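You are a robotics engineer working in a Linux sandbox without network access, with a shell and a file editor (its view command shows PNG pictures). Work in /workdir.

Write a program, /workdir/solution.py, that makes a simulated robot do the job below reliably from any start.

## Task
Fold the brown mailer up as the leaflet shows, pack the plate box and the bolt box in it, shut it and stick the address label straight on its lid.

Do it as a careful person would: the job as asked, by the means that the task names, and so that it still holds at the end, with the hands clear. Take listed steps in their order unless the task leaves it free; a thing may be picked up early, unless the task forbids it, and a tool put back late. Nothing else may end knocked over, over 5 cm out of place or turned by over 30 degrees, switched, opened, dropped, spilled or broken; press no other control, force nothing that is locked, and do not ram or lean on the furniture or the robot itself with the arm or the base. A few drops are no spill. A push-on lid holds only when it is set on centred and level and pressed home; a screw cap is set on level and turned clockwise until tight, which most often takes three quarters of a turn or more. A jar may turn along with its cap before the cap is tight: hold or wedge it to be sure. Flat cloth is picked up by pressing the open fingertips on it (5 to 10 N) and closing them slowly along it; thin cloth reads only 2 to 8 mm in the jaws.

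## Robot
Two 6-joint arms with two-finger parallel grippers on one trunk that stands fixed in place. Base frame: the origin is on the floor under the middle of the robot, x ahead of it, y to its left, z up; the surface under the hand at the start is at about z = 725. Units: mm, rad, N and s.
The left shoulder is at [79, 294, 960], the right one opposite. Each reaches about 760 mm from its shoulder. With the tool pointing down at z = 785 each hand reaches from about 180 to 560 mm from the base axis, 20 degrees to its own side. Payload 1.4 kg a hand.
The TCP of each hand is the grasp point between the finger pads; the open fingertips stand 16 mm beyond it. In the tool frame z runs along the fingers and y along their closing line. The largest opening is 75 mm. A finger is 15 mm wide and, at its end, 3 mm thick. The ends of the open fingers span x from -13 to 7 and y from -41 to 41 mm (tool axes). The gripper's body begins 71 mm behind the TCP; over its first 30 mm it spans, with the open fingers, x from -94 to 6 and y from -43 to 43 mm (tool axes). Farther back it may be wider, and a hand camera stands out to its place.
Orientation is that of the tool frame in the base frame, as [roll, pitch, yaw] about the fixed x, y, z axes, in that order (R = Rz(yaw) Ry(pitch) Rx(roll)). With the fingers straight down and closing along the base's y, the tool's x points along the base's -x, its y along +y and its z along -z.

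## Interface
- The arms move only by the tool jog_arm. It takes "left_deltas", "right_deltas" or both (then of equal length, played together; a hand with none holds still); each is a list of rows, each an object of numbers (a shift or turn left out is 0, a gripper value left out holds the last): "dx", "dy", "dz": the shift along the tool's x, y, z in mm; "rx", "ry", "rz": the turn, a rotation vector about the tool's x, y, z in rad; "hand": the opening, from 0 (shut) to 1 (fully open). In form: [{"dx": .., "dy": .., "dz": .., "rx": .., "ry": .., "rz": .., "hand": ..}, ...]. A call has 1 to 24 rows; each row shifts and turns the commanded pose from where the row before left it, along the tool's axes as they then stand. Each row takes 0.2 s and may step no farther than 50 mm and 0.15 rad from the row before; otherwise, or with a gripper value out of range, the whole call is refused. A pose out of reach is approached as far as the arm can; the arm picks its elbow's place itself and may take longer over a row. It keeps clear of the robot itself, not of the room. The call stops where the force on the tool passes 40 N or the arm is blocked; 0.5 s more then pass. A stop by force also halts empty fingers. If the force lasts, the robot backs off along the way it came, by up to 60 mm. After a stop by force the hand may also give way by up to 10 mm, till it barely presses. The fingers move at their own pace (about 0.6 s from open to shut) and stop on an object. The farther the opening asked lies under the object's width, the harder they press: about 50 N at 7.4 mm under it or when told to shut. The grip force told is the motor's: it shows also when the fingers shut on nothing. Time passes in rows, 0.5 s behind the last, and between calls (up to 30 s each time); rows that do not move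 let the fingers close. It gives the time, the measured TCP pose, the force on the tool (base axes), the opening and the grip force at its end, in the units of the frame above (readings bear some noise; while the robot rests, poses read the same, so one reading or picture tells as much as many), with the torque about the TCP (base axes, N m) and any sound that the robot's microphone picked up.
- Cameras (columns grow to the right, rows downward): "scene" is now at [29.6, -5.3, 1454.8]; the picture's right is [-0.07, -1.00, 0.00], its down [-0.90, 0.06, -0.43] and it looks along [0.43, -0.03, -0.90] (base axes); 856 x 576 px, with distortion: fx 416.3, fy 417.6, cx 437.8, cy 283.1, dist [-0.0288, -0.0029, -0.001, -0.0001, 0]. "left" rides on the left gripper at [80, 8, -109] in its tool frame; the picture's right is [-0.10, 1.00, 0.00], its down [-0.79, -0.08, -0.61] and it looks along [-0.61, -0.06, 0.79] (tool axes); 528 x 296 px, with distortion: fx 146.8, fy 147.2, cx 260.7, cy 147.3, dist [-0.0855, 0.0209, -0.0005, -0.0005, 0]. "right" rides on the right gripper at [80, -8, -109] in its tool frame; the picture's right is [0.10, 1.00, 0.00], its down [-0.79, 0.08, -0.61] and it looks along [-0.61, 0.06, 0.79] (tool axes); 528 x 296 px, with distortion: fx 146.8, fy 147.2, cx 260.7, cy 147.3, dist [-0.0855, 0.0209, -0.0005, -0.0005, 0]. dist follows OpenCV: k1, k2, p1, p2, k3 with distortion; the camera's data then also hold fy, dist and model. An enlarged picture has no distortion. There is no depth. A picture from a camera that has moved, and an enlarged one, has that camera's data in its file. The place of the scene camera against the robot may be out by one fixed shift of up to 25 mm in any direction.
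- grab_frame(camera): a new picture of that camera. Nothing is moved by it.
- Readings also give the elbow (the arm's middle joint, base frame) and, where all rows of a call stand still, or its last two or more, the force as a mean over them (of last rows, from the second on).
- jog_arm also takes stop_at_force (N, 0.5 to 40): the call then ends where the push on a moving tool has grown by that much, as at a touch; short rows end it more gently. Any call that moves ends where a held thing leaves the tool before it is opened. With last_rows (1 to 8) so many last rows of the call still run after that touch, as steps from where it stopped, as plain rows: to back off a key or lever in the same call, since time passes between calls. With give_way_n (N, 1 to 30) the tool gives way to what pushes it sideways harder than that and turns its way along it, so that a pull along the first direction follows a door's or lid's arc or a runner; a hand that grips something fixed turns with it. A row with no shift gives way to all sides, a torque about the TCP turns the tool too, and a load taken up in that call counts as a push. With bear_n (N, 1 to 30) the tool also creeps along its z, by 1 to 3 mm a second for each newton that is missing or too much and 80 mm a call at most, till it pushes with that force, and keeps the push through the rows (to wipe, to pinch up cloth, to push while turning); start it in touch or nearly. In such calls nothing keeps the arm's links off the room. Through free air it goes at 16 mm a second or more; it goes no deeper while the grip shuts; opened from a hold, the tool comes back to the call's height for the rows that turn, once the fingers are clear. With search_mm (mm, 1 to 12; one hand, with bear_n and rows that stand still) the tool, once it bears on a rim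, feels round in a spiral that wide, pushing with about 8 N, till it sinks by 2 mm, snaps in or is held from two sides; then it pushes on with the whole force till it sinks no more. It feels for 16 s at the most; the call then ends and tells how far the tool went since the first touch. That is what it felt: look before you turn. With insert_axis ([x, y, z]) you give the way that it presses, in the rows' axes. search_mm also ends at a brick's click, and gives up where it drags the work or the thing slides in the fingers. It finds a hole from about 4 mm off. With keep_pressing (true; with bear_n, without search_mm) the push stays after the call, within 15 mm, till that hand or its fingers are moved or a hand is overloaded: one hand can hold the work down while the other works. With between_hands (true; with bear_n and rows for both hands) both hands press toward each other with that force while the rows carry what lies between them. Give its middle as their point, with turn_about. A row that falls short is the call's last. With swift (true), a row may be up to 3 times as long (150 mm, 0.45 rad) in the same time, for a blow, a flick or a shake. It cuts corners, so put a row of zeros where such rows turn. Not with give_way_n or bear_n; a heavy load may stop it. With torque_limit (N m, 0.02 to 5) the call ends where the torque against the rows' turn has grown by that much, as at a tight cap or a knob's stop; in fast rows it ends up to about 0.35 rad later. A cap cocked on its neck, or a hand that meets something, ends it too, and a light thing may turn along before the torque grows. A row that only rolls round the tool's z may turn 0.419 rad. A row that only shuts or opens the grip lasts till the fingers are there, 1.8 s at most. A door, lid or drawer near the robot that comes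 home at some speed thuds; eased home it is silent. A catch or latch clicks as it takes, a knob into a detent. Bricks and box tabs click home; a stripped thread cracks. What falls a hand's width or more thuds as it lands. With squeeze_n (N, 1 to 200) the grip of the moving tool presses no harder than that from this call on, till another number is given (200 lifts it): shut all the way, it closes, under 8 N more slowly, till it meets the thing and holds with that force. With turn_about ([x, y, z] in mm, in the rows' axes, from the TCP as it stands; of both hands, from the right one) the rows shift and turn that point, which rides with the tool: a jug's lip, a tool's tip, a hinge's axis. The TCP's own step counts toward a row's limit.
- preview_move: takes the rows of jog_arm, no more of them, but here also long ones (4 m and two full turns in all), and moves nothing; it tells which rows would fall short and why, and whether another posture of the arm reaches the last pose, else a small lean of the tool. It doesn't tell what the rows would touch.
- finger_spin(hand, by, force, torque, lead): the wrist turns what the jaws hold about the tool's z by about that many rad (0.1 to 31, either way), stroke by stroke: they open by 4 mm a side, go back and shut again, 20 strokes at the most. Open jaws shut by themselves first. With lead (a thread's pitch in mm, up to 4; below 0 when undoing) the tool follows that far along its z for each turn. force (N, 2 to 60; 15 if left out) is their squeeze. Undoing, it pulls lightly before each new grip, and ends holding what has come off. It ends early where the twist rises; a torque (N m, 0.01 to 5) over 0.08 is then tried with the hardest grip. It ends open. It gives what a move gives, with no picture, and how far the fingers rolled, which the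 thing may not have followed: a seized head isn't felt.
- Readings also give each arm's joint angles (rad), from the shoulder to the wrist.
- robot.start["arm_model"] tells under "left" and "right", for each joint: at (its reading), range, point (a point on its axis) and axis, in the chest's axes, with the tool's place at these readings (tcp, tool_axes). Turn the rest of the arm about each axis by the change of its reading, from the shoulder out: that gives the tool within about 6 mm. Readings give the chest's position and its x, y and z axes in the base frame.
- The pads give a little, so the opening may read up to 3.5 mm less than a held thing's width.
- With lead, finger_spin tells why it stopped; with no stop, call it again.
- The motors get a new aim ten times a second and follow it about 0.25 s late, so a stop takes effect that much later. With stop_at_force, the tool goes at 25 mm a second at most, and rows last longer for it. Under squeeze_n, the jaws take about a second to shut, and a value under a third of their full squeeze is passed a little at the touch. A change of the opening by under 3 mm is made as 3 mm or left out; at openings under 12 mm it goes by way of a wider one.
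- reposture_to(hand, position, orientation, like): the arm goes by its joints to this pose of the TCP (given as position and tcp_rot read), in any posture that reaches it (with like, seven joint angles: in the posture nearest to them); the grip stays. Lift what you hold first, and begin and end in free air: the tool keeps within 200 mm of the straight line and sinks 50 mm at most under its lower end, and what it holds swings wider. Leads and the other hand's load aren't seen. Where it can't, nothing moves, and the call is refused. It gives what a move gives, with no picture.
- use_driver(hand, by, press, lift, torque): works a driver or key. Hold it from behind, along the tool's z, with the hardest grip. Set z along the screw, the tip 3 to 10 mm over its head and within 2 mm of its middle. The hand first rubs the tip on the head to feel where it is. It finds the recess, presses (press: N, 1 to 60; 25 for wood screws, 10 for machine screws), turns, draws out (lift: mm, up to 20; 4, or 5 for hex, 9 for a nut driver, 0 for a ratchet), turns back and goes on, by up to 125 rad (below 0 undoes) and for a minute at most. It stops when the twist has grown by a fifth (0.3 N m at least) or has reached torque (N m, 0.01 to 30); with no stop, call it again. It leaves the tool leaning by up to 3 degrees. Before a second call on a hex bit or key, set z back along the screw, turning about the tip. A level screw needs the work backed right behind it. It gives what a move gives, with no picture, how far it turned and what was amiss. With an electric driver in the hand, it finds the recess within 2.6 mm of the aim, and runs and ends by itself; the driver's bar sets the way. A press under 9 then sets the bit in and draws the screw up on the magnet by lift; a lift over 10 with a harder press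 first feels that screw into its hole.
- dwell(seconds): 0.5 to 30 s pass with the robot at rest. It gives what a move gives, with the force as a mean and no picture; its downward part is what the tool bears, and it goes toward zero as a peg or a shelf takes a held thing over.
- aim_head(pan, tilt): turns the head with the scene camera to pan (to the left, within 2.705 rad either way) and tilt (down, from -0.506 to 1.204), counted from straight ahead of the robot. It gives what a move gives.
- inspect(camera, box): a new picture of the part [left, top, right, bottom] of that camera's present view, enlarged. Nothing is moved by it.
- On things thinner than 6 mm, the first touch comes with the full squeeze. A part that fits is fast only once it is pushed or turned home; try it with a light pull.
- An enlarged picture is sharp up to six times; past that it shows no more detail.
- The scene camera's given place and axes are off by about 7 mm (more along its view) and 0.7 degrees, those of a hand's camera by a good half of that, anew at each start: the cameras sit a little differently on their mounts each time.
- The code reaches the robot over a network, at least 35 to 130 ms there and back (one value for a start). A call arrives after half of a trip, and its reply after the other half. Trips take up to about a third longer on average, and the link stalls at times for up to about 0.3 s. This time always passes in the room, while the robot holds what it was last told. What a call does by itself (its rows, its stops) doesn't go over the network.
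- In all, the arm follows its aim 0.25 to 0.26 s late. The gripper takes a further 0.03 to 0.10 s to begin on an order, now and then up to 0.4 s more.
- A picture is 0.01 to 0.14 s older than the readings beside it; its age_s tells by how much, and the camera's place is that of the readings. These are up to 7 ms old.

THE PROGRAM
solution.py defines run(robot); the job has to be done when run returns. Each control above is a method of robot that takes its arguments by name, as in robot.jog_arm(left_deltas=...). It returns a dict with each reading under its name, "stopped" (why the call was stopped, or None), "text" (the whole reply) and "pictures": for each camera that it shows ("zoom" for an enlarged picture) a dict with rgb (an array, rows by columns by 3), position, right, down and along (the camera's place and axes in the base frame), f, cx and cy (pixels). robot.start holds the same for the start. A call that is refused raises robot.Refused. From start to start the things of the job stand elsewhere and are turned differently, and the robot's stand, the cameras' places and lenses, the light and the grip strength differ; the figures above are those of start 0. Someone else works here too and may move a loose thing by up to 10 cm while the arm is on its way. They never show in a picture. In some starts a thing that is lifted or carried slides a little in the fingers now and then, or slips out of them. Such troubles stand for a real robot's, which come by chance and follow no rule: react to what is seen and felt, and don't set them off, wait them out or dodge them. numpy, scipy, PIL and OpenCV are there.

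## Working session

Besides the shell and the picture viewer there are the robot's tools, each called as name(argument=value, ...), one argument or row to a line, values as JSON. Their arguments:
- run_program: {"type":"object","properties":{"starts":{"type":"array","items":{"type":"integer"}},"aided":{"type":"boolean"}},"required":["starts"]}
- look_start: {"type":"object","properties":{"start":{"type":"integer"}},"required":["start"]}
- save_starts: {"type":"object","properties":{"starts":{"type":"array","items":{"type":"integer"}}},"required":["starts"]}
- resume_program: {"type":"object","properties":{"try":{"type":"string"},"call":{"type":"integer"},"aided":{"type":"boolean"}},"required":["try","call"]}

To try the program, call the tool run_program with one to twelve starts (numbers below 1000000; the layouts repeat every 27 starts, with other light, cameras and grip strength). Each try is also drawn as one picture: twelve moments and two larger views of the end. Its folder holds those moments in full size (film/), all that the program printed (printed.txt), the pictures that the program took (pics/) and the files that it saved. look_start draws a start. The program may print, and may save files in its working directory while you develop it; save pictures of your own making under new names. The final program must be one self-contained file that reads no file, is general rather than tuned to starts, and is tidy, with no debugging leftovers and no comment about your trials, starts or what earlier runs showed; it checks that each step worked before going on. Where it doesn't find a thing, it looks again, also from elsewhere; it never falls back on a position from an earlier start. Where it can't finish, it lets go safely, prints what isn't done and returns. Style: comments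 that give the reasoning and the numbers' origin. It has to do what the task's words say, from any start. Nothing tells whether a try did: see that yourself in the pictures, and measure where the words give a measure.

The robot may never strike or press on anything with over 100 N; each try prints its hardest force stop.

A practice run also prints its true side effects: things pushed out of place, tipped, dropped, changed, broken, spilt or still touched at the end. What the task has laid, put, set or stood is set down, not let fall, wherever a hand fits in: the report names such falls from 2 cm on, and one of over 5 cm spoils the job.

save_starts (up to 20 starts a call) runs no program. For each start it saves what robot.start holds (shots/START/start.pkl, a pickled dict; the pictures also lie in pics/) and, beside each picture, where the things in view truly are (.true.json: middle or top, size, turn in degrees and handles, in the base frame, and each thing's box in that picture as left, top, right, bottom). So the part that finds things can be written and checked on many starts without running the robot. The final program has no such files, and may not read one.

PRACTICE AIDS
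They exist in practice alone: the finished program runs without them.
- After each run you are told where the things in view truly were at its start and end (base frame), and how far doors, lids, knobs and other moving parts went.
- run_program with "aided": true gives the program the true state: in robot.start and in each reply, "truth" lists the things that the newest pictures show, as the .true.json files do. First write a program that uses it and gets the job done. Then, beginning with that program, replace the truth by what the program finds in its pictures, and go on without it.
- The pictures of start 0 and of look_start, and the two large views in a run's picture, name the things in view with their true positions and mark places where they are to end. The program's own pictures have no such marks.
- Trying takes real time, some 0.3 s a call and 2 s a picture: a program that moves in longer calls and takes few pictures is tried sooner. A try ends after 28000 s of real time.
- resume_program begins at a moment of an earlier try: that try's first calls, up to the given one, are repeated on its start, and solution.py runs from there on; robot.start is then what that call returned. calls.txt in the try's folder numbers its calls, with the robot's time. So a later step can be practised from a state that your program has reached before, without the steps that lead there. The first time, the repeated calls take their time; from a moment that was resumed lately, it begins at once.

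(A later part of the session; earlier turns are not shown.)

```bash
cd /workdir; cat src/n_place.py
```

```text
    # ------------------------------------------------------------ holding the card down

    def holder(self, hand, panel, cost, work=(), shapes=()):
        """The best way for `hand` to stand with both fingertips on the rectangle `panel` (mailer frame), or
        None. It keeps clear of the other hand's aims `work` and of the card as it is and in all `shapes`.
        `cost` rates a spot in mm."""
        rig, (x0, x1, y0, y1), options = self.rig, panel, []
        for tilt, azimuth in itertools.product((0, 12, 24, 36), range(0, 360, 30)):
            for camera in (azimuth, azimuth + 180) if tilt else (azimuth,):
                R = pointing(azimuth, tilt, camera)
                dx, dy = np.abs(R[:2, 1]) * STANCE / 2 + 8
                if x1 - x0 > 2 * dx and y1 - y0 > 2 * dy:
                    options += [Aim((x, y, CARD), R, STANCE) for x in np.arange(x0 + dx, x1 - dx, 15)
                                for y in np.linspace(y0 + dy, y1 - dy, 5)]
        price = np.array([0.1 * cost(*a.point[:2]) + 0.35 * np.degrees(np.arccos(-a.R[2, 2])) for a in options])
        tcp, R = stack(options)
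        margin = np.minimum(rig.margin(hand, self.mailer(tcp), self.mailer.R @ R), (self.mailer(tcp)[:, 0] - self.edge - 25) / 100)
        other, work = rig.arms[OTHER[hand]], [a.placed(self.mailer) for a in work] + [rig.aims[OTHER[hand]]]
        poses = [pose for a in work for pose in ((a.tcp, a.R), other.true(*other.command(a)))]
        balls = arm_balls(other, *map(np.array, zip(*poses)), max(a.opening or 0 for a in work))
        worker = cKDTree(balls[0].reshape(-1, 3)), np.tile(balls[1], len(poses))
        cards = np.vstack([card_points({**self.angles, **shape}) for shape in ({}, *shapes)])
        tree, things = cKDTree(np.vstack([self.mailer(cards[cards[:, 2] > CARD + 7]), *self.things.values()])), self.obstacles(card=False)
        best = -np.inf, None
        for i in sorted(np.flatnonzero(margin > 0.08), key=lambda i: price[i]):
            if 30 - price[i] < best[0]:
                break
            aim = options[i].placed(self.mailer)
            centres, radii = rig.balls(hand, aim, aim.opening)
            pressed = rig.arms[hand].command(aim.moved(0, force=-26 * UP))
            # The arm goes near its limits only to keep off something else.
            tight = max(0.15 - margin[i], 1.5 * (0.08 - rig.margin(hand, *pressed)), 0)
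            if tight > 0.07:
                continue
            distance, nearest = worker[0].query([centres, arm_balls(rig.arms[hand], *pressed, aim.opening)[0]], 12)
            between = ((distance - worker[1][nearest]).min((0, 2)) - radii).min() - 3
            # Card gives way to the hand, but the label would stick to it.
            free, clear = ((t.query([centres, centres + 25 * UP])[0] - radii).min() - 5 for t in (tree, things))
            score = min(between, 40) / 2 + min(free, 20) / 2 + 5 * (min(between - 10, 0) + min(free - 7, 0) + 2 * min(clear, 0))
            best = max(best, (score - price[i] - 1000 * tight, options[i]), key=lambda option: option[0])
        if best[1]:
            self.note(f"holder {hand} score {best[0]:.0f} at {best[1].point} z {best[1].R[:, 2] * 10} x {best[1].R[:, 0] * 10}")
        return best[1]

    def hold(self, hand, *wishes, force=26):
        """Holds the card down; the wishes are those of `holder`."""
        stand = self.holder(hand, *wishes)
        if stand is None:
            raise Blocked("no place to hold the card down")
        self.stand(hand, stand, force)

    def stand(self, hand, aim, force):
        self.approach(hand, aim.moved(25 * UP))
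        self.rig.press(hand, aim.placed(self.mailer), force)
        self.holding = hand

    def let_go(self, hand, rise=30):
        aim, self.holding = self.rig.aims[hand], None if self.holding == hand else self.holding
        self.rig.go({hand: [aim.moved(0), aim.moved(rise * UP)]}, step=15)

    # ------------------------------------------------------------ placing the mailer

    def space(self, frames):
        """How far (mm) the card would be from other things and from the robot's trunk, and its base from
        the table's edge, at each frame."""
        outline = frames(card_points(self.angles)[::5, None])
        gaps = self.obstacles(card=False).query(outline, distance_upper_bound=60)[0]
        # A thing has a point every 10 mm. Card within 7 mm of one is inside it; the more such card, the deeper.
        distance = np.minimum(gaps.min(0) - 3 * np.maximum((gaps < 7).sum(0) - 1, 0), outline[..., 0].min(0) - 110)
        corners = frames(np.array(list(itertools.product(BASE[:2], BASE[2:], [0])))[:, None])
        return np.minimum(np.minimum(distance, 60), corners[..., 0].min(0) - self.edge + 15)

    def rate(self, frames, work):
        """The room (mm; 100 for a radian from the arms' limits) that `work` would have with the mailer at each frame."""
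        rig, card, room = self.rig, cKDTree(card_points(self.angles)), self.space(frames) + 5
        # To brush a box that is yet to be packed does no harm, so the boxes count as 6 mm lower.
        things = cKDTree(np.vstack([cloud - 6 * UP * ("box" in name) for name, cloud in self.things.items()]))
        for hand in HANDS:
            arm = rig.arms[hand]
            if hand not in work and not self.locked:
                # It will have to hold the base down, which it can to 620 mm from its first joint.
                room = np.minimum(room, (620 - np.linalg.norm((frames(50 * SIDE[hand], 0, 0) - arm.foot)[:, :2], axis=1)) / 2)
            for step in work.get(hand, ()):
                live = np.flatnonzero(room > -15)
                aim = step.placed(frames[live])
                centres, radii = arm_balls(arm, aim.tcp, aim.R, step.opening)
                rooms = [room[live], 100 * rig.margin(hand, aim.tcp, aim.R), 100 * rig.margin(hand, *arm.command(aim)) + 4,
                         (things.query(centres, distance_upper_bound=80)[0] - radii).min(1),
                         (card.query(frames[live].local(np.swapaxes(centres[:, -LINKS:], 0, 1)), distance_upper_bound=80)[0].T - radii[-LINKS:]).min(1) + 10]
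                if step.tcp[2] < 25 and step.force[2] < -5:
                    rooms.append(aim.tcp[:, 0] - self.edge - 25)
                room[live] = np.min(rooms, 0)
        return room

    def worth(self, frames, work):
        """The room for `work`, where more than 20 mm add little and less than 10 count threefold."""
        return np.interp(self.rate(frames, work), (-100, 10, 20, 35), (-320, 10, 20, 26))

    def best_place(self, work):
        """The best frame for `work` that is not needlessly far away: its score, its worth and the frame."""
        def rated(*axes):
            x, y, yaw = np.reshape(np.meshgrid(*axes, indexing="ij"), (3, -1))
            places = Frame(np.c_[x, y, 0 * x + self.table], yaw)
            way = 0.03 * np.linalg.norm(places.origin - self.mailer.origin, axis=1) + 0.08 * np.abs(wrap(yaw - self.mailer.yaw))
            # Close to the trunk the arms are cramped and the card hangs over the table's edge.
            return places, self.worth(places, together(work, self.handle())), way + 0.3 * np.maximum(330 - x, 0)
        grid = range(310, 520, 15), range(-180, 350, 20), range(-130, -45, 8)
        places, worth, way = rated(*grid)
        # Places beyond a narrow pass between other things are second best, those cut off a last resort.
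        space, detour = self.space(places), 0
        for width, price in ((8, 12), (2, 45)):
            regions = ndimage.label((space > width).reshape([*map(len, grid)]), np.ones((3, 3, 3)))[0].ravel()
            detour = detour + price * (regions != regions[np.where(space > width, way, np.inf).argmin()])
        best = (worth - way - detour).argmax()
        steps = np.linspace(-1, 1, 7)
        places, worth, way = rated(places.origin[best, 0] + 15 * steps, places.origin[best, 1] + 20 * steps, places.yaw[best] + 8 * steps)
        return (worth - way).max() - detour[best], worth[(worth - way).argmax()], places[(worth - way).argmax()]

    def arrange(self, *works):
        """Moves the mailer, if need be, to where one of the `works` has room, and gives that work's number."""
        goal, stops = None, 0
        self.sight([name for name in SIZES if name in self.things])
        for count in range(12):
            here = np.array([self.worth(self.mailer[None], work)[0] for work in works])
            if here.max() < 14 and goal is None:
                _, best, goal = max(map(self.best_place, works[:6]), key=lambda option: option[0])
            if goal is None or here.max() > min(best - 4, 14) - count or stops > 2:
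                break
            self.note(f"arrange from {self.mailer.origin[:2]} {self.mailer.yaw:.0f} worth {here} to {goal.origin[:2]} {goal.yaw:.0f} worth {best:.0f}")
            try:
                (self.drag if self.handle() else self.slide)(self.route(goal))
            except Blocked as reason:
                self.note(f"BLOCKED arrange: {reason}")
                self.recover(reason)
                stops += 1
            self.review(place=(10, 4))
        self.note(f"arranged {self.mailer.origin[:2]} {self.mailer.yaw:.0f} worth {here}")
        if here.max() < -15:
            raise Blocked("there is no room")
        return int(here.argmax())

    def handle(self):
        """The pinch on a wall by which the box can be dragged, as work; none if it has to be slid."""
        if self.holding and self.rig.aims[self.holding].opening < 10:
            return {self.holding: [self.rig.aims[self.holding].placed(self.mailer.inverse())]}
        grips = [(hand, front_grip(hand)) for hand in ("right", "left") if len(self.locked) == 2] + [(hand, side_grip(hand)) for hand in sorted(self.locked)]
        for hand, grip in grips * int(self.bent("lid") < 45):
            if self.room(hand, [grip, grip.moved(55 * UP)], LID) > 3:
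                return {hand: [grip]}
        return {}

    def hold_wall(self, hand, grip=None):
        """Lets the hand pinch a wall of the box and press it down."""
        if self.holding == hand and self.rig.aims[hand].opening < 10:
            return
        if self.holding:
            self.release()
            self.look()
        grip = grip or (front_grip if len(self.locked) == 2 else side_grip)(hand)
        self.approach(hand, grip.moved(55 * UP))
        self.play(hand, [grip], step=12)
        self.play(hand, [grip.moved(0, 0)] * 4, squeeze_n=30)
        if self.rig.opening(hand) < 1 and not self.dry:
            raise Blocked("the wall is not between the fingers")
        # A force at the root of the fingers bends the wrist less than one at their tips.
        self.rig.go({hand: self.rig.here(hand, vec(6, 0, -25)).moved(0, 0, -14 * UP)}, step=8, squeeze_n=200)
        self.holding = hand

    def bent(self, *creases):
        return sum(self.angles.get(name, 0.0) for name in creases)

    def route(self, goal):
        """Frames that lead the mailer to `goal` past the other things. It may turn either way round."""
        start, best = self.mailer, (np.inf,)
        shifts = np.array(list(itertools.product(range(-120, 121, 15), range(-120, 121, 15), [0])), float)
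        links = (np.linalg.norm(shifts[:, None] - shifts, axis=-1) / 10) ** 2
        spin = wrap(goal.yaw - start.yaw)
        for angle in [spin] + [spin - 360 * np.sign(spin)] * int(abs(spin) > 90):
            parts = np.linspace(0, 1, int(max(abs(angle) / 10, np.linalg.norm(goal.origin - start.origin) / 25)) + 3)
            stations = [Frame(start.origin + (goal.origin - start.origin) * t + shifts, np.full(len(shifts), start.yaw + angle * t)) for t in parts]
            costs = [np.maximum(20 - self.space(f), 0) ** 2 + np.maximum(10 - self.rate(f, self.handle()), 0) ** 2 / 3 + 4 for f in stations]
            costs[0] = costs[-1] = np.where(shifts.any(1), np.inf, 0)
            chain, cost = cheapest_chain(costs, links)
            best = min(best, (cost, [f[i] for f, i in zip(stations, chain)]), key=lambda b: b[0])
        self.note(f"route cost {best[0]:.0f} space {min(self.space(f[None])[0] for f in best[1]):.0f}")
        return best[1]

    def footholds(self, hand, stroke):
        """The best ways for a shut fingertip to stand on level card while the mailer goes through the frames
        `stroke`. For each its room (mm), its spot in the mailer's frame, and its aims as one array."""
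        rig, poses, spots = self.rig, panel_poses(self.angles), []
        for name, (R, t) in poses.items():
            low, high = SAMPLES[name].min(0) + 22, SAMPLES[name].max(0) - 22
            if abs(R[2, 2]) > cos(4) and (low < high)[:2].all() and "wing" not in name:
                spots += [R @ vec(x, y, 0) + t + CARD / 2 * UP for x in (low[0], high[0]) for y in (low[1], high[1])]
        cards, things, options = card_points(self.angles), self.obstacles(card=False), []
        ways = [(0, 0), (90, 0), (0, 15), (0, 30)] + [(SIDE[hand] * a, t) for a in (45, 90) for t in (15, 30)]
        # Hands on spots close together have to lean apart.
        for spot, choice in itertools.product(spots, (ways, ways[-1:])):
            raised, best = cKDTree(np.vstack([cards[cards[:, 2] > spot[2] + 7], 999 * UP])), (-np.inf,)
            for (azimuth, tilt), camera in itertools.product(choice, (0, 180)):
                R = pointing(azimuth, tilt, azimuth + camera)
                aim = Aim(stroke(spot), np.tile(R, (len(stroke.yaw), 1, 1)), 0)
                room = min(100 * rig.margin(hand, aim.tcp, aim.R).min(), aim.point[:, 0].min() - self.edge - 15, 25)
                if room - tilt / 6 > max(best[0], 0):
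                    pulling = rig.arms[hand].command(aim.moved(0, force=7 * unit(np.gradient(aim.point, axis=0)) - 13 * UP))
                    centres, radii = rig.balls(hand, aim, 0)
                    free = np.minimum(things.query(centres)[0], raised.query(stroke.local(np.swapaxes(centres, 0, 1)))[0].T)
                    room = min(room, (free - radii).min(), 100 * rig.margin(hand, *pulling).min())
                    best = max(best, (room - tilt / 6, spot, aim), key=lambda b: b[0])
            options += [best] * int(best[0] > 2)
        return options

    def slide(self, frames):
        """Draws the mailer along the first few of `frames` by a fingertip of each hand. One hand alone cannot
        steer it, since the card rubs on the table as far out as its panels reach; it can only bring it nearer."""
        rig = self.rig
        self.release()
        self.park()
        worth = lambda left, right: min(left[0], right[0], 15) + min(np.linalg.norm(left[1] - right[1]), 280) / 8
        between = lambda left, right: gap(rig.balls("left", left[2], 0), rig.balls("right", right[2], 0)).min()
        for count in (7, 5, 3, 2, 4):
            stroke = Frame([f.origin for f in frames[:count]], [f.yaw for f in frames[:count]])
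            options = {hand: self.footholds(hand, stroke) for hand in HANDS}
            pairs = sorted(itertools.product(*options.values()), key=lambda p: -worth(*p))
            stands = next((dict(zip(HANDS, p)) for p in pairs[:400] if worth(*p) > 24 and between(*p) > 45), None)
            if stands:
                break
        else:
            singles = [{hand: option} for hand in HANDS for option in options[hand]]
            if not singles:
                raise Blocked("the mailer is out of reach")
            middle = card_points(self.angles).mean(0)
            stands = min(singles, key=lambda single: sum(np.linalg.norm(spot - middle) for _, spot, _ in single.values()))
        self.note(f"slide {len(stroke.yaw)} of {len(frames)}", *[f"{h} {p[0]:.0f} {p[1][:2]} {p[2].R[0, :, 2] * 10}" for h, p in stands.items()])
        ways = {hand: [Aim(point, aim.R[0], 0) for point in aim.point] for hand, (_, _, aim) in stands.items()}
        for hand, way in ways.items():
            self.approach(hand, way[0].moved(25 * UP).placed(self.mailer.inverse()))
        try:
            self.draw(ways, 13)
        finally:
            self.mailer = min(frames[:count], key=lambda f: sum(np.linalg.norm(f(spot) - rig.tip(hand)) for hand, (_, spot, _) in stands.items()))
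        self.park()

    def draw(self, ways, force=11):
        """Stands each hand of {hand: aims} on its first aim, and draws what lies under it along the others."""
        rig, bias, plans = self.rig, {hand: np.zeros(3) for hand in ways}, {}
        heading = lambda way: way / (np.linalg.norm(way) + 2)
        for hand, way in ways.items():
            rig.press(hand, way[0], force)
            # The joints' play takes up about 8 mm before a fingertip moves.
            plan = [(two.moved(8 * heading(two.point - one.point)), heading(two.point - one.point)) for one, two in zip(way, way[1:])]
            plans[hand] = plan + plan[-1:] * 7

        # The friction on the table, about 0.35, bends the soft arms back by 6 mm a newton. It is fed forward,
        # and what they still lag adds to the pull, up to what the fingertips' own friction can give.
        def pulling(hand, aim):
            pull = 0.35 * force * heading(lag(hand, aim)) + bias[hand]
            return aim.moved(0, force=pull * min(0.62 * force / (np.linalg.norm(pull) + 1e-9), 1) - force * UP)
        lag = lambda hand, aim: (aim.point - rig.tip(hand, aim.at)) * (1 - UP)
        for stage in zip(*plans.values()):
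            rig.go({hand: pulling(hand, aim) for hand, (aim, _) in zip(ways, stage)}, step=12)
            for hand, (aim, _) in zip(ways, stage):
                bias[hand] = 0.9 * bias[hand] + 0.15 * lag(hand, aim) * (not self.dry)
            if all(lag(hand, plan[-1][0]) @ plan[-1][1] < 2.5 and step is plan[-1] for step, (hand, plan) in zip(stage, plans.items())):
                break
        self.note("slid", *[f"miss {lag(h, plans[h][-1][0])} bias {bias[h]}" for h in ways])
        # Bent arms would shoot the load on as they lift.
        rest = {hand: rig.here(hand, way[0].at).moved(0, 0) for hand, way in ways.items()}
        rig.go({hand: [aim.moved(0, force=-force * UP), aim, aim.moved(30 * UP)] for hand, aim in rest.items()}, step=15)

    def drag(self, frames):
        """Moves the box along `frames` by the wall that a hand holds."""
        self.park()
        rig, ((hand, (grip,)),) = self.rig, self.handle().items()
        self.hold_wall(hand, grip)
        held = rig.aims[hand]
        grip = rig.here(hand, held.at).moved(0, held.opening, -3 * UP).placed(self.mailer.inverse())
        rig.go({hand: [grip.placed(frame) for frame in frames]}, step=15, swing=0.06)
        # Friction keeps the soft arm some millimetres back.
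        goal = rig.aims[hand]
        for _ in range(2):
            rig.go({hand: rig.aims[hand].moved((goal.point - rig.tip(hand, goal.at)) * (1 - UP), force=goal.force)}, step=8)
        rig.go({hand: goal.moved(0, force=held.force)}, step=8)
        self.mailer = frames[-1]

    # ------------------------------------------------------------ folding

    def play(self, hand, aims, **options):
        """Plays aims given in the mailer's frame. A hand that holds the card down leans against their push."""
        paths = {hand: [a.placed(self.mailer) for a in aims]}
        if self.holding == OTHER[hand]:
            stand = self.rig.aims[self.holding]
            paths[self.holding] = [stand.moved(0, force=stand.force * UP - 0.7 * a.force * (1 - UP))
                                   for a in paths[hand]]
        self.rig.go(paths, **options)
```

```bash
cd /workdir; cat tmp/strip.py; echo ----; cat tmp/mont140.py; echo ----; head -5 runs/145_start192/calls.txt | cut -c1-250; ls runs/145_start192/pics | grep png | tail -130 | tr '\n' ' '; cat devlayer.py
```

```text
"""strip.py RUNDIR t0 t1 [kinds] [width] -> tmp/strip.png : the program's own pictures between two times"""
import sys,glob,re
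from PIL import Image, ImageDraw
d,t0,t1=sys.argv[1],float(sys.argv[2]),float(sys.argv[3])
kinds=sys.argv[4].split(',') if len(sys.argv)>4 else ['scene','zoom','left','right']
W=int(sys.argv[5]) if len(sys.argv)>5 else 390
T={}
ims=[]
for f in sorted(glob.glob(f'{d}/pics/*.png'),key=lambda f:int(f.split('/')[-1].split('_')[0])):
    n,k=f.split('/')[-1][:-4].split('_')[:2]
    t=int(n)
    if t0<=t<=t1 and k in kinds:
        im=Image.open(f).convert('RGB'); im.thumbnail((W,int(W*.72))); ImageDraw.Draw(im).text((3,3),f'{n} {k}',fill=(255,0,0)); ims.append(im)
c=1560//W; H=int(W*.72)
M=Image.new('RGB',(W*c,H*((len(ims)+c-1)//c)))
for i,im in enumerate(ims): M.paste(im,((i%c)*W,(i//c)*H))
M.save('tmp/strip.png'); print(len(ims))
----
import glob,sys
from PIL import Image, ImageDraw
b=sys.argv[1]; idx=sys.argv[2]; S=[int(a) for a in sys.argv[3:]]
ims=[]
for s in S:
    f=sorted(glob.glob(f'runs/{b}_start{s}/film/{idx}_*.png'))[0]
    im=Image.open(f).convert('RGB'); im.thumbnail((520,400)); d=ImageDraw.Draw(im); d.text((4,4),f'{s} {f.split("/")[-1]}',fill=(255,0,0)); ims.append(im)
w,h=ims[0].size
M=Image.new('RGB',(w*3,h*((len(ims)+2)//3)))
for i,im in enumerate(ims): M.paste(im,((i%3)*w,(i//3)*h))
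M.save(f'tmp/mont_{b}_{idx}.png')
----
1 2.8 s jog_arm
2 6.0 s jog_arm
3 7.1 s aim_head
4 7.2 s grab_frame
5 7.9 s grab_frame
134_zoom.png 137_scene.png 139_scene.png 155_zoom.png 157_scene.png 175_zoom.png 176_zoom.png 177_scene.png 178_zoom.png 179_zoom.png 180_zoom.png 183_scene.png 185_scene.png 202_zoom.png 205_scene.png 222_zoom.png 223_zoom.png 224_scene.png 225_zoom.png 226_zoom.png 227_zoom.png 229_scene.png 231_scene.png 245_zoom.png 247_scene.png 291_zoom.png 292_zoom.png 293_scene.png 294_zoom.png 295_zoom.png 296_zoom.png 298_scene.png 323_zoom.png 324_scene.png 325_zoom.png 326_zoom.png 327_zoom.png 329_scene.png 331_scene.png 343_zoom.png 347_scene.png 365_zoom.png 366_scene.png 367_zoom.png 368_zoom.png 369_zoom.png 371_scene.png 373_scene.png 388_zoom.png 391_scene.png 416_zoom.png 417_scene.png 418_zoom.png 419_zoom.png 420_zoom.png 422_scene.png 424_scene.png 441_zoom.png 443_scene.png 445_scene.png 458_zoom.png 460_scene.png 462_scene.png 479_zoom.png 482_scene.png 514_zoom.png 515_scene.png 516_zoom.png 517_zoom.png 518_zoom.png 520_scene.png 522_scene.png 536_zoom.png 539_scene.png 567_zoom.png 568_scene.png 569_zoom.png 570_zoom.png 573_scene.png 601_zoom.png 602_scene.png 603_zoom.png 604_zoom.png 606_scene.png 608_scene.png 622_zoom.png 625_scene.png 652_zoom.png 653_scene.png 654_zoom.png 655_zoom.png 656_zoom.png 659_scene.png 686_zoom.png 687_scene.png 688_zoom.png 689_zoom.png 690_zoom.png 692_scene.png 706_zoom.png 717_zoom.png 726_zoom.png 734_zoom.png 742_zoom.png 745_scene.png 746_zoom.png 747_zoom.png 748_zoom.png 750_scene.png 752_scene.png 765_zoom.png 769_scene.png 772_zoom.png 844_zoom.png 847_scene.png 857_zoom.png 865_zoom.png 872_zoom.png 875_scene.png 876_zoom.png 877_zoom.png 878_zoom.png 881_scene.png 884_zoom.png 975_zoom.png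 977_scene.png 987_zoom.png 995_zoom.png 998_scene.png 999_zoom.png 
# ================= development layer =================
import os, sys, json, pickle, time
sys.path.insert(0, '/workdir')
import dev
from dev import log
np.set_printoptions(precision=0, suppress=True, linewidth=200)
Job.dry = 'DRY' in os.environ
TRUTH = {}
SHORT = {'front wall': 'front', 'back wall': 'back', 'outer wall': 'outer', 'wall top': 'top', 'inner wall': 'inner', 'lid wing': 'wing', 'tuck flap': 'tuck'}
def pname(n):
    n = n.replace('brown mailer ', '')
    for a, b in SHORT.items(): n = n.replace(a, b)
    return n
def sname(n): return pname(n).replace('left ', 'L').replace('right ', 'R').replace('front ear', 'fe').replace('back ear', 'be')
class Counted:
    def __init__(s, robot): s._r = robot; s.n = 0; s.start = robot.start; s.Refused = robot.Refused; s.take(robot.start)
    def take(s, r):
        for t in r.get('truth') or []: TRUTH[t['name']] = t
        if r.get('truth'): LAST[0] = r['truth']
        if 'zoom' in (r.get('pictures') or {}): PICS[0] = r['pictures']['zoom']
    def __getattr__(s, k):
        f = getattr(s._r, k)
        def g(*a, **kw):
            r = f(*a, **kw); s.n += 1; s.take(r); return r
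        return g
VERB = [0]; SEEN = {}
def vlog(*a):
    with open('verbose.txt', 'a') as f: print(re.sub(r' +', ' ', ' '.join(map(str, a)).replace('. ', ' ').replace('.]', ']').replace('[ ', '[')), file=f)
def log(*a): dev.log(*a); vlog(*a)
def moved():
    out = [f"{sname(n)}={t['now']:.0f}" for n, t in sorted(TRUTH.items()) if 'now' in t and abs(t['now'] - SEEN.get(n, 0)) > 1.5 and not SEEN.update({n: t['now']})]
    t = TRUTH.get('brown mailer')
    if t:
        v = np.r_[t['centre'], 2 * t['yaw']]
        if np.abs(v - SEEN.get('m', 0)).max() > 2.5: SEEN['m'] = v; out.append(f"M{np.array(t['centre'])}{t['yaw']:.0f}")
    return '| ' + ' '.join(out) if out else ''
_jog = Rig.call
def jog(s, control, **kw):
    _jog(s, control, **kw); r = s.reading
    if control != 'jog_arm' and 'click' not in r['text']: return
    extra = [l for l in r['text'].split('\n') if l and not l.startswith(('left_', 'right_', 'chest', 'time', 'head', 'left joints', 'right joints'))]
    extra = [e for e in extra if not e.startswith('stops so far')]
    if extra: log(f"{r['time_s']:.0f}s", *[e[:200] for e in extra])
    if r.get('stopped') and 'held thing' not in r['stopped']:
        vlog('   STOP', *[f"{h[0]} F{s.force(h)} T{np.array(r[h + '_wrist_torque']) * 10} q{np.degrees(r[h + '_joint angles'])} m{s.margin(h, *s.pose(h)):.2f}" for h in HANDS], str({k: v for k, v in kw.items() if 'deltas' not in k}))
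Rig.call = jog
_go = Rig.go
def go(s, paths, **kw):
    ln = sys._getframe(1); ln = ln.f_back if ln.f_code.co_name in ('play', 'touch', 'press') else ln
    where = f"{ln.f_code.co_name}:{ln.f_lineno}"
    if Job.dry:
        for h, path in paths.items():
            path = path if isinstance(path, list) else [path]
            m = s.margin(h, *stack(path)).min()
            cm = [s.arms[h].command(a) for a in path]
            mc = s.margin(h, np.array([c[0] for c in cm]), np.array([c[1] for c in cm])).min()
            g = min(gap(arm_balls(s.arms[h], *c, a.opening or 0), arm_balls(s.arms[OTHER[h]], *s.commanded[OTHER[h]], s.opening(OTHER[h]))) for a, c in zip(path, cm)) if h == list(paths)[0] else 99
            if min(m, mc) < 0.08 or g < 15: log('WARN', where, h, f'margin {m:.2f} cmd {mc:.2f} gap {g:.0f}')
    if Job.dry and JOB.mailer is not None and ln.f_code.co_name != 'travel':
        for h, path in paths.items():
            if h == JOB.holding: continue
            path = path if isinstance(path, list) else [path]
            for a in path:
                c, r = s.balls(h, a, a.opening if a.opening is not None else s.opening(h)); far = np.linalg.norm(c - a.point, axis=1) > 50
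                for n, cloud in JOB.things.items():
                    d = (cKDTree(cloud).query(c)[0] - r).min()
                    if d < 10: log('NEAR', where, h, n, f'{d:.0f}', JOB.mailer.local(a.point))
                for n in PANELS:
                    d = (cKDTree(JOB.mailer(card_points(JOB.angles, [n]))).query(c[far])[0] - r[far]).min()
                    if d < 6: log('NEAR', where, h, n, f'{d:.0f}', JOB.mailer.local(a.point))
    _go(s, paths, **kw)
    if not Job.dry and JOB.mailer is not None:
        vlog(f"{s.reading['time_s']:.0f}s {where}", *[f"{h[0]} e{JOB.mailer.R.T @ (s.tip(h, s.aims[h].at) - s.aims[h].point)} F{JOB.mailer.R.T @ s.force(h)} w{s.opening(h):.0f}/{s.reading[h + '_gripper_force']:.0f}" + (f" lag{s.commanded[h][0] - s.read(h)[0]}{np.degrees(rotvec(s.commanded[h][1] @ s.read(h)[1].T))} q{np.degrees(s.reading[h + '_joint angles'])}" if VERB[0] > 1 else '') for h in HANDS if h in paths or h == JOB.holding], moved())
Rig.go = go
def note(s, *t): log('  ', *t)
Job.note = note
STRIP = []; DEC = [0]; ONLY = ['']
def addstrip(rgb, tag):
    im = cv2.resize(np.ascontiguousarray(rgb[:, :, ::-1]), (480, 323), interpolation=cv2.INTER_AREA)
    im = (255 * (im / 255.) ** 0.7).astype('uint8'); cv2.putText(im, f'{len(STRIP)} {tag}', (5, 22), 0, 0.7, (0, 255, 255), 2); STRIP.append(im)
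    k = (len(STRIP) - 1) // 12 * 12; L = STRIP[k:]; L = L + [im * 0] * (-len(L) % 4)
    cv2.imwrite(f'strip{k // 12}.jpg', np.vstack([np.hstack(L[i:i + 4]) for i in range(0, len(L), 4)]))
def snap(s, tag='', at=(0, 0, 50), half=120, cam='scene', box=None):
    if s.dry: return
    if cam == 'scene':
        if not hasattr(s, '_scene'): s._scene = s.robot.grab_frame(camera='scene')['pictures']['scene']
        u, v = dev.project(s._scene, s.mailer(*at))[0]; hv = half * 576 / 856
        u = np.clip(u, half, 856 - half); v = np.clip(v, hv, 575 - hv); box = [u - half, v - hv, u + half, v + hv]
    r = s.robot.inspect(camera=cam, box=[int(b) for b in box]) if box is not None else s.robot.grab_frame(camera=cam)
    addstrip(r['pictures']['zoom' if box is not None else cam]['rgb'], tag); tr = r.get('truth') or []
    log(f"SNAP {len(STRIP) - 1} {s.rig.reading['time_s']:.0f}s {tag}:", *sorted(f"{sname(t['name'])}={t['now']:.{DEC[0]}f}" for t in tr if 'now' in t and abs(t['now']) > 1.5 and re.search(ONLY[0], t['name'])),
        *[f"| {t['centre']} yaw {t['yaw']:.0f} tilt {t['tilt']}" for t in tr if t['name'] == 'brown mailer'],
        *[f"| {t['name'][:5]} {Frame(TRUTH['brown mailer']['centre'], TRUTH['brown mailer']['yaw']).local(t['centre'])} {wrap(2 * (t['yaw'] - TRUTH['brown mailer']['yaw'])) / 2:.1f} t{t.get('tilt')}" for t in tr if t['name'] in WATCH])
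WATCH = []
Job.snap = snap
def block(centre, yaw, size):
    g = np.meshgrid(*[np.linspace(-a / 2, a / 2, int(a / 12) + 2) for a in size])
    return Frame(centre, yaw)(np.stack(g, -1).reshape(-1, 3))
def true_look(s, fresh=True):
    if s.dry and s.mailer is not None: return
    if fresh and not s.dry: s.robot.grab_frame(camera='scene')
    t = TRUTH['brown mailer']; s.mailer = Frame([*t['centre'][:2], 725.], t['yaw'])
    for k in ('plate box', 'bolt box'):
        if k in TRUTH: t = TRUTH[k]; s.things[k] = block(t['centre'], t['yaw'], t['size'])
    if 'address label' in TRUTH and 'feeder' not in s.things:
        t = TRUTH['address label']; f = Frame([*t['centre'][:2], 762], t['yaw'])
        s.things['feeder'] = np.vstack([block(f(0, 46, 0), f.yaw, (120, 118, 75)), block(f(0, 0, 38), f.yaw, (90, 75, 1))])
    for n, t in TRUTH.items():
        if 'now' in t: s.angles[pname(n)] = t['now']
def shift(job, hand, spot, goal, n=8):
    a = job.mailer
    job.slide(hand, spot, [Frame(a.origin + (goal.origin - a.origin) * t, a.yaw + wrap(goal.yaw - a.yaw) * t) for t in np.linspace(0, 1, n)[1:]])
def begin(robot, state=None):
    global JOB
    robot = Counted(robot); robot.start = dict(robot.start)
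    if 'arm_model' not in robot.start: robot.start['arm_model'] = pickle.load(open('/workdir/shots/0/start.pkl', 'rb'))['arm_model']
    if 'scene' not in robot.start.get('pictures', {}) or 'left' not in robot.start['pictures']: robot.start['pictures'] = pickle.load(open('/workdir/shots/0/start.pkl', 'rb'))['pictures']
    JOB = job = Job(robot); job.base_calls = 0; job.gauge = None
    if state:
        d = pickle.load(open(state, 'rb'))
        job.rig.commanded = d['cmd']; job.rig.aims = {h: Aim(*a) for h, a in d['aims'].items()}; job.mailer = Frame(*d['mailer']); job.angles = d['angles']; job.things = d['things']; job.blocks = {k: Block(*v) for k, v in d.get('blocks', {}).items()}; job.base_calls = d['n']; job.holding = d.get('holding'); job.edge = d.get('edge', 0); job.tried = d.get("tried", []); job.locked = d.get('locked', {h for h in HANDS if job.bent(f'{h} outer', f'{h} top', f'{h} inner') > 250})
        for h, e in d.get('errors', {}).items(): job.rig.arms[h].errors = e
        job.scene_error = d.get('scene_error', job.scene_error); job.scene = d.get('scene', job.scene); job.rig.mounts = d.get('mounts', job.rig.mounts); job.gauge = d.get('gauge')
        for k, v in d['truth'].items(): TRUTH.setdefault(k, v)
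        if Job.dry: robot._r.set(d['cmd'], d['open'])
    return job
def mark(job, name, quiet=False):
    n = job.base_calls + job.robot.n
    pickle.dump(dict(cmd=job.rig.commanded, aims={h: (a.point, a.R, a.opening, a.force, a.at) for h, a in job.rig.aims.items()}, mailer=(job.mailer.origin, job.mailer.yaw),
                     angles=job.angles, things=job.things, blocks={k: (b.centre, b.R, b.size) for k, b in job.blocks.items()}, n=n, holding=job.holding, edge=job.edge, tried=job.tried, locked=job.locked, errors={h: job.rig.arms[h].errors for h in HANDS}, scene_error=job.scene_error, scene=job.scene, mounts=job.rig.mounts, gauge=job.gauge, truth=TRUTH, open={h: job.rig.opening(h) for h in HANDS}), open(f'{name}_{n}.pkl', 'wb'))
    open('marks.txt', 'a').write(f'{name} {n}\n')
def overlay(job, view, card, tag=''):
    im = np.ascontiguousarray(view.rgb.astype('uint8')); k = 960 / im.shape[1]; im = cv2.resize(im, None, fx=k, fy=k, interpolation=cv2.INTER_CUBIC)
    keep, points, pixels, normals, on = card.rim(view)
    for p, o in zip(pixels, on): cv2.circle(im, tuple(np.round(((p + .5) * k - .5) * 8).astype(int)), 12, (0, 0, 255) if o else (255, 0, 0), -1, cv2.LINE_AA, 3)
    addstrip(im, tag)
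LOOKS = [0]
def shown(job, view, card, doubts):
    T = {pname(t['name']): t['now'] for t in LAST[0] if 'now' in t}
    if SHOW[0] > 1 or (SHOW[0] and doubts): overlay(job, view, card, job.what)
    log('      true/seen', *[f"{sname(n)}={T[n]:.0f}/{card.angles[n]:.0f}{'!' if abs(T[n] - card.angles[n]) > 9 else ''}" for n in sorted(T) if abs(T[n] - job.told.get(n, 0)) > 2.5 or abs(T[n] - card.angles[n]) > 9],
        *[f"| err {card.frame.origin[:2] - t['centre'][:2]} {wrap(card.frame.yaw - t['yaw']):.1f}" for t in LAST[0] if t['name'] == 'brown mailer'])
    job.told = {**job.told, **T}; LOOKS[0] += 1
    pickle.dump(dict(png=cv2.imencode('.png', PICS[0]['rgb'])[1], pic={k: v for k, v in PICS[0].items() if k != 'rgb'}, balls=view.balls, error=job.scene_error, mailer=(job.mailer.origin, job.mailer.yaw),
                     prior=job.angles, doubts=doubts, truth=T, what=job.what, place=[(t['centre'], t['yaw']) for t in LAST[0] if t['name'] == 'brown mailer']), open(f'look{LOOKS[0]:02d}.pkl', 'wb'))
Job.told = {}; Job.what = ''; PICS = [None]
def begun(job, what, count):
    job.what = re.sub('^the | is not| does not', '', what)[:22]
    log(f"== {job.rig.reading['time_s']:.0f}s {job.what}{' RETRY' * bool(count)}")
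    if not count and not job.dry: mark(job, re.sub(' ', '_', job.what), quiet=True)
Job.begun = begun
SHOW = [1]; LAST = [[]]
Job.shown = shown
_look = Job.look
Job.look = lambda s, *a, **k: 1.0 if s.dry else _look(s, *a, **k)
def true_things(job):
    m, a = job.mailer, dict(job.angles); job.mailer = None; true_look(job, False)
    if m is not None: job.mailer, job.angles = m, a
def tr(job, tag, hand='left', cam=True):
    r = job.rig.reading
    tag = f"{tag} w{r[hand + '_gripper_width']:.0f} F{job.mailer.R.T @ job.rig.force(hand)}"
    if cam: job.snap(tag, cam=hand, box=[170, 90, 360, 218])
    else: job.snap(tag)

TRACE = [1]
Job.trace = lambda job, tag, hand: tr(job, tag, hand, TRACE[0] == 2) if TRACE[0] else None
if Job.dry:
    _pose = Rig.pose
    Rig.pose = lambda s, h: (s.aims[h].tcp, s.aims[h].R) if hasattr(s, 'aims') else _pose(s, h)
def home(job): job.park()
def guarded(f):
    def run(robot):
        if Job.dry: return f(robot)
        t0 = time.time()
        try: f(robot)
        except Exception as e:
            import traceback
            log('CRASH', repr(e)[:200], *[f'{t.name}:{t.lineno}' for t in traceback.extract_tb(e.__traceback__)][1:])
            try: JOB.snap('crash')
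            except Exception: pass
        log(f'END real {time.time() - t0:.0f}s cpu {time.process_time():.0f}s sim {JOB.rig.reading["time_s"]:.0f}s calls {JOB.robot.n}')
    return run

def seen_block(job, view, block):
    if not SHOW[0] or job.dry: return
    im = np.ascontiguousarray(view.rgb.astype('uint8')); k = 960 / im.shape[1]; im = cv2.resize(im, None, fx=k, fy=k, interpolation=cv2.INTER_CUBIC)
    for p in block.rim(view)[1]: cv2.circle(im, tuple(np.round(((p + .5) * k - .5) * 8).astype(int)), 12, (255, 0, 0), -1, cv2.LINE_AA, 3)
    addstrip(im, 'block')
Job.seen_block = seen_block
if Job.dry:
    fit_block = lambda view, name, block, *a: (block, 1.0, 1.0)
    def dry_sight(job, names, camera='scene'):
        for n in names:
            t = TRUTH['address label' if n == 'label' else n]
            if n not in job.blocks: job.remember(n, Block(t['centre'], yawed(t['yaw']), SIZES[n]))
            if n == 'label' and n not in job.things: job.remember(n, Block(job.mailer(LABEL_SPOT), job.mailer.R, SIZES[n]))
        return []
    Job.sight = dry_sight
    def dry_find(job):
        t = TRUTH['brown mailer']; job.mailer = Frame([*t['centre'][:2], 725.], t['yaw'])
    Job.find_mailer = dry_find
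    Job.calibrate = lambda job: True
    _edge = locate_edge
    def locate_leaflet(view, z):
        e = _edge(view, z); f = TRUTH['address label']['centre']; y1 = np.clip(f[1] + 250, -150, 50)
        P = np.array([(e + 440, y, z + h) for y in np.arange(y1 - 420, y1, 10) for h in (0, 40, 80)] + [(x, y1, z + h) for x in np.arange(e + 440, 900, 10) for h in (0, 40, 80)])
        return P[cKDTree(JOB.mailer(card_points({}))).query(P)[0] > 25]

def truepose(job, hand):
    view = job.view(hand); eye, R0 = view.eye.copy(), view.R.copy()
    card, found, cov = fit_card([view], Card(job.mailer, job.angles), {"camera": (8, 3)}, (25, 16, 12, 8, 5, 4, 3, 3))
    Q = view.R @ R0.T; p, R = job.rig.pose(hand)
    return view.eye + Q @ (p - eye), Q @ R, share(found), view, card
```

```bash
cd /workdir; cat src/c_rig.py; cat src/b_mailer.py
```

```text
# ---------------------------------------------------------------- moving the hands

class Rig:
    """Both arms. The robot takes relative rows only, so the commanded poses are kept here."""

    def __init__(self, robot):
        self.robot, self.reading = robot, robot.start
        chest = np.array(robot.start["chest position"], float)
        self.arms = {h: Arm(robot.start["arm_model"][h], chest) for h in HANDS}
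        self.commanded = {h: self.read(h) for h in HANDS}
        self.mounts = {h: (robot.start["pictures"][h]["position"] - self.read(h)[0]) @ self.read(h)[1] for h in HANDS}
        self.aims = {h: self.here(h) for h in HANDS}
        self.clicks, self.adrift = 0, set()

    def read(self, hand):
        return (np.array(self.reading[hand + "_position"], float),
                Rotation.from_euler("xyz", self.reading[hand + "_tcp_rot"]).as_matrix())

    def pose(self, hand):
        return self.arms[hand].true(*self.read(hand))

    def camera_error(self, hand, read, errors=None):
        """The rigid motion (R, t) from where the hand's camera is said to be to where it is."""
        arm = self.arms[hand]
        errors = arm.errors if errors is None else errors
        p, R = arm.true(*read, errors)
        Q = R @ turn(np.radians(errors[12:])) @ read[1].T
        return Q, p + R @ (self.mounts[hand] + errors[9:12]) - Q @ (read[0] + read[1] @ self.mounts[hand])

    def tip(self, hand, at=TIP):
        p, R = self.pose(hand)
        return p + R @ at

    def here(self, hand, at=TIP):
        return Aim(self.tip(hand, at), self.pose(hand)[1], at=at)

    def force(self, hand):
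        """The force on the tool."""
        return np.array(self.reading[hand + "_ft_force"], float)

    def opening(self, hand):
        return self.reading[hand + "_gripper_width"]

    def squeeze(self, hand):
        return self.reading[hand + "_gripper_force"]

    def call(self, control, **arguments):
        try:
            self.reading = getattr(self.robot, control)(**arguments)
        except self.robot.Refused as reason:
            self.aims = {h: self.here(h) for h in HANDS}
            raise Blocked(reason) from None
        self.clicks += self.reading["text"].count("click")

    def rows(self, goals, step, swing):
        """Cuts the way through `goals` ({hand: (position, attitude, opening)}) into rows.
        Each comes with the commanded poses that it leads to."""
        now, rows = dict(self.commanded), []
        for goal in goals:
            start = dict(now)
            turns = {h: rotvec(start[h][1].T @ goal[h][1]) for h in goal}
            count = int(np.ceil(max(1, *(max(np.linalg.norm(goal[h][0] - start[h][0]) / step,
                                             np.linalg.norm(turns[h]) / swing) - 1e-6 for h in goal))))
            for share in np.arange(1, count + 1) / count:
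                row = {}
                for h, (end, _, opening) in goal.items():
                    p, R = start[h][0] + (end - start[h][0]) * share, start[h][1] @ turn(turns[h] * share)
                    delta = np.r_[now[h][1].T @ (p - now[h][0]), rotvec(now[h][1].T @ R)]
                    row[h] = dict(zip(("dx", "dy", "dz", "rx", "ry", "rz"), map(float, delta)))
                    if opening is not None:
                        row[h]["hand"] = float(np.clip(opening / OPEN, 0, 1))
                    now[h] = p, R
                rows.append((row, dict(now)))
        return rows

    def send(self, goals, step, swing, **options):
        """Plays `goals`. If it is stopped, it gives the reason and the goals (for both hands) that are left."""
        rows = self.rows(goals, step, swing)
        for first in range(0, len(rows), 24):
            part = rows[first:first + 24]
            self.call("jog_arm", **{h + "_deltas": [row[h] for row, _ in part] for h in part[0][0]}, **options)
            reason = self.reading["stopped"] or "".join(re.findall(r"\w+ hand out of reach.*?row \d+", self.reading["text"])[:1])
            if reason:
                # A stop changes the commands of both hands, and so does a row that falls short.
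                self.reckon()
                return reason, [{h: (*poses[h], OPEN * row[h]["hand"] if "hand" in row.get(h, ()) else None) for h in HANDS}
                                for row, poses in rows[first + int(re.search(r"row (\d+)", reason)[1]) - 1:]]
            self.commanded = part[-1][1]
        return None, []

    def go(self, paths, step=30.0, swing=0.13, **options):
        """Plays {hand: aim or list of aims} together, `step` mm and `swing` rad a row at the most."""
        paths = {h: path if isinstance(path, list) else [path] for h, path in paths.items()}
        aims = [{h: path[min(i, len(path) - 1)] for h, path in paths.items()} for i in range(max(map(len, paths.values())))]
        goals, left, stalls = [{h: (*self.arms[h].command(a), a.opening) for h, a in both.items()} for both in aims], np.inf, 0
        while True:
            reason, goals = self.send(goals, step, swing, **options)
            if not reason:
                return self.aims.update(aims[-1])
            # A pressing finger that slips on the card can jolt the force reading past its limit, and card may spring
            # out from between the fingers. Neither is a reason to give up, unless the move gets no farther.
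            hand = re.search(r"(left|right) hand", reason)[1]
            pressing = any(a.force.any() for a in [self.aims[hand], *paths.get(hand, ())])
            stalls = 0 if len(goals) < left - 1 else stalls + 1
            go_on = stalls < 3 if "held thing" in reason else not stalls and pressing and "force" in reason
            # A stop takes the load off both arms; the one that held the card down gets it back first.
            for h in HANDS:
                if self.aims[h].force[2] < -10 and (go_on or h != hand):
                    self.send([{h: (*goals[0][h][:2], None)}], 10, swing)
            if not go_on:
                self.aims = {h: self.here(h) for h in HANDS}
                raise Blocked(reason)
            step, left = min(step, 12), len(goals)

    def reckon(self):
        """Works out the hands' commands, roughly: the load that is read stems from how far each joint trails
        them. A newton of noise makes 6 mm, so several readings are taken."""
        loads = []
        for seconds in [1.5] + [0.5] * 9:
            self.wait(seconds)
            loads.append([(self.force(hand), self.reading[hand + "_wrist_torque"]) for hand in HANDS])
        for hand, (force, torque) in zip(HANDS, np.mean(loads, 0)):
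            arm, (p, R) = self.arms[hand], self.read(hand)
            q = arm.solve(p, R, False)[0]
            p0, R0, pts, axs = arm.chain(q)
            torques = np.cross(axs, p0 - pts) @ force / 1000 + axs @ torque
            p1, R1 = arm.chain(q - torques / arm.STIFFNESS / 1.06)[:2]
            self.commanded[hand] = p + p1 - p0, R1 @ R0.T @ R
        self.adrift = set(HANDS)

    def reset(self, hand):
        """Gives a hand in free air its present pose as its command, which is then known exactly again."""
        pose = self.read(hand)
        self.call("reposture_to", hand=hand, position=self.reading[hand + "_position"],
                  orientation=self.reading[hand + "_tcp_rot"], like=self.reading[hand + "_joint angles"])
        self.commanded[hand] = pose
        self.adrift.discard(hand)

    def settle(self, hand, aim):
        """Goes to an aim in free air and makes up for sag and friction. Gives a function that does so for
        other aims nearby."""
        shift, spin = np.zeros(3), np.zeros(3)
        mend = lambda a: Aim(a.point + shift, turn(spin) @ a.R, a.opening, a.force, a.at)
        for _ in range(4):
            self.go({hand: mend(aim)}, step=15)
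            miss, twist = aim.point - self.tip(hand, aim.at), rotvec(aim.R @ self.pose(hand)[1].T)
            if np.linalg.norm(miss) < 1.2 and np.linalg.norm(twist) < 0.012:
                break
            shift, spin = np.clip(shift + 0.8 * miss, -15, 15), np.clip(spin + 0.8 * twist, -0.08, 0.08)
        return mend

    def open(self, hand, width):
        """Opens the jaws without a move that could fall short. They may drop a hand that bears on them."""
        for _ in range(2):
            if not self.send([{hand: (*self.commanded[hand], width)}] * 2, 1, 1, squeeze_n=200)[0]:
                break
        self.aims[hand] = self.aims[hand].moved(0, width, self.aims[hand].force)

    def wait(self, seconds):
        self.call("dwell", seconds=seconds)

    def touch(self, hand, aim):
        """Lowers the tool point from where it is onto the surface at `aim`; gives the height read there."""
        self.go({hand: [aim.moved(12 * UP), aim.moved(-2 * UP), aim.moved(-4 * UP, force=-3 * UP)]}, step=7)
        return self.tip(hand, aim.at)[2]

    def press(self, hand, aim, force):
        """Stands the hand on `aim` with a downward force. The arm is stiff that way, so the full force is
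        fed forward from the pose read in a light touch, not from the pose aimed at."""
        self.go({hand: [aim.moved(6 * UP), aim, aim.moved(0, force=-9 * UP)]}, step=8)
        self.go({hand: self.here(hand, aim.at).moved(0, aim.opening, -force * UP)}, step=6)

    def balls(self, hand, aim=None, opening=None):
        aim = aim or self.aims[hand]
        return arm_balls(self.arms[hand], aim.tcp, aim.R, self.opening(hand) if opening is None else opening)

    def margin(self, hand, p, R):
        """How far poses are from the arm's limits (rad). The robot refuses poses with any part of the
        hand within 170 mm of the trunk's middle plane; 100 mm from there count as one radian."""
        balls = hand_balls(OPEN)
        ahead = (p[..., None, 0] + R[..., 0, :] @ balls[:, :3].T - balls[:, 3]).min(-1)
        return np.minimum(self.arms[hand].solve(p, R)[1], (ahead - 160) / 100)

    def glide(self, hand, start, end):
        """Waypoints from one aim to another with all joints turning evenly, which keeps off their limits."""
        arm = self.arms[hand]
        a, b = arm.solve(start.tcp, start.R)[0], arm.solve(end.tcp, end.R)[0]
        poses = [arm.place(q) for q in np.linspace(a, b, int(max(np.abs(b - a).max() / 0.1, np.linalg.norm(end.tcp - start.tcp) / 25)) + 2)[1:-1]]
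        return [Aim(p + R @ TIP, R, end.opening) for p, R in poses] + [end]


# ---------------------------------------------------------------- the mailer

CARD = 3.0


def _blank():
    """The die-cut blank, measured off a rectified picture (mm; x along the box, y to the lid).
    name: (parent, a point of its crease, the way it lies from there, outline)."""
    both = lambda half: half + [(-x, y) for x, y in half[::-1]]
    notch = [(11, -124), (8, -117), (3, -113.5)]
    panels = {
        "base": (None, None, None, both([(108, -62), (108, 62)])),
        "front": ("base", (0, -62), (0, -1), both([(105.5, -62), (105.5, -124)] + notch)),
        "back": ("base", (0, 62), (0, 1), both([(105, 62), (105, 124.6)])),
        "lid": ("back", (0, 124.6), (0, 1), both([(97, 124.6), (97, 243)])),
        "tuck": ("lid", (0, 243), (0, 1), both([(92.5, 243), (92.5, 282), (90, 291), (83, 298), (73, 301)])),
    }
    ear = [(105, 64), (159, 64), (163, 68), (163, 106), (138, 120), (105, 121.5)]
    wing = [(97, 128), (108, 130), (120, 138), (134, 153), (151, 177), (151, 220), (97, 238)]
    for hand, s in SIDE.items():
        flap = lambda parent, x, outline: (parent, (s * x, 0), (s, 0), [(s * a, b) for a, b in outline])
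        panels.update({
            f"{hand} front ear": flap("front", 105, [(x, -y) for x, y in ear]),
            f"{hand} back ear": flap("back", 105, ear),
            f"{hand} wing": flap("lid", 96.5, wing),
            f"{hand} outer": flap("base", 108, [(108, -63), (171, -63), (171, 63), (108, 63)]),
            f"{hand} top": flap(f"{hand} outer", 171, [(171, -59), (177.4, -59), (177.4, 59), (171, 59)]),
            f"{hand} inner": flap(f"{hand} top", 177.4, [(177.4, -59), (240, -56), (240, 56), (177.4, 59)]),
        })
    return panels


PANELS = _blank()


class Hinge:
    """A crease through `point`; its flap lies along `flat` at 0 degrees and along `raised` at 90."""

    def __init__(self, point, flat, raised=UP):
        self.point, self.flat, self.raised = np.asarray(point, float), np.asarray(flat, float), raised

    def along(self, angle):
        return self.flat * cos(angle) + self.raised * sin(angle)

    def normal(self, angle):
        return self.along(angle + 90)

    def at(self, angle, radius, behind=0.0):
        """A point `radius` out on the flap and `behind` it on the side that pushes it on."""
        return self.point + radius * self.along(angle) - behind * self.normal(angle)

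    def astride(self, angle, side, lean):
        """The attitude of fingers that point down both faces of the flap at `angle`. They lean by `lean`
        towards `side`, a way along the crease; the camera is on the other side."""
        return axes(side * sin(lean) - self.along(angle) * cos(lean), -side)


def panel_poses(angles):
    """For each panel the (R, t) that takes points of the flat blank to their folded places."""
    poses = {}
    for name, (parent, point, way, _) in PANELS.items():
        if parent is None:
            poses[name] = np.eye(3), vec(0, 0, CARD / 2)
            continue
        R, t = poses[parent]
        Q, pivot = turn(vec(way[1], -way[0], 0) * np.radians(angles.get(name, 0.0))), vec(*point, 0)
        poses[name] = R @ Q, t + R @ (pivot - Q @ pivot)
    return poses


def locked_shape(hands):
    """The creases that the locked sides on these hands' sides hold fast."""
    held = {"outer": 90.0, "top": 88.0, "inner": 92.0, "front ear": 90.0, "back ear": 90.0}
    return {f"{hand} {name}": angle for hand in hands for name, angle in held.items()} | {wall: 89.0 for wall in ("front", "back") if hands}


def crease(name, angles, x=0.0, y=0.0):
    """The named panel's crease as it now stands (mailer frame), taken at blank position x or y."""
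    parent, point, way, _ = PANELS[name]
    R, t = panel_poses(angles)[parent]
    return Hinge(R @ vec(point[0] or x, point[1] or y, 0) + t, R @ vec(*way, 0), R @ UP)


def outside(angles, panel, x, y, behind=0.0):
    """Where the blank's point x, y lies on the panel's outer face (or `behind` it), and the inward normal."""
    R, t = panel_poses(angles)[panel]
    return R @ vec(x, y, -CARD / 2 - behind) + t, R @ UP


def _samples(outline, pitch=8):
    outline = np.array(outline, np.float32)
    low, high = outline.min(0), outline.max(0)
    grid = [(x, y) for x in np.arange(low[0], high[0], pitch) for y in np.arange(low[1], high[1], pitch)]
    points = [p for p in grid if cv2.pointPolygonTest(outline, (float(p[0]), float(p[1])), True) > 3]
    for a, b in zip(outline, np.roll(outline, -1, 0)):
        points += list(np.linspace(a, b, int(np.linalg.norm(b - a) / pitch) + 1, endpoint=False))
    return np.c_[np.array(points), np.zeros(len(points))]


SAMPLES = {name: _samples(panel[3]) for name, panel in PANELS.items()}


def card_points(angles, names=PANELS):
    """Points all over the folded card (mailer frame)."""
    poses = panel_poses(angles)
    return np.vstack([SAMPLES[name] @ poses[name][0].T + poses[name][1] for name in names])
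```

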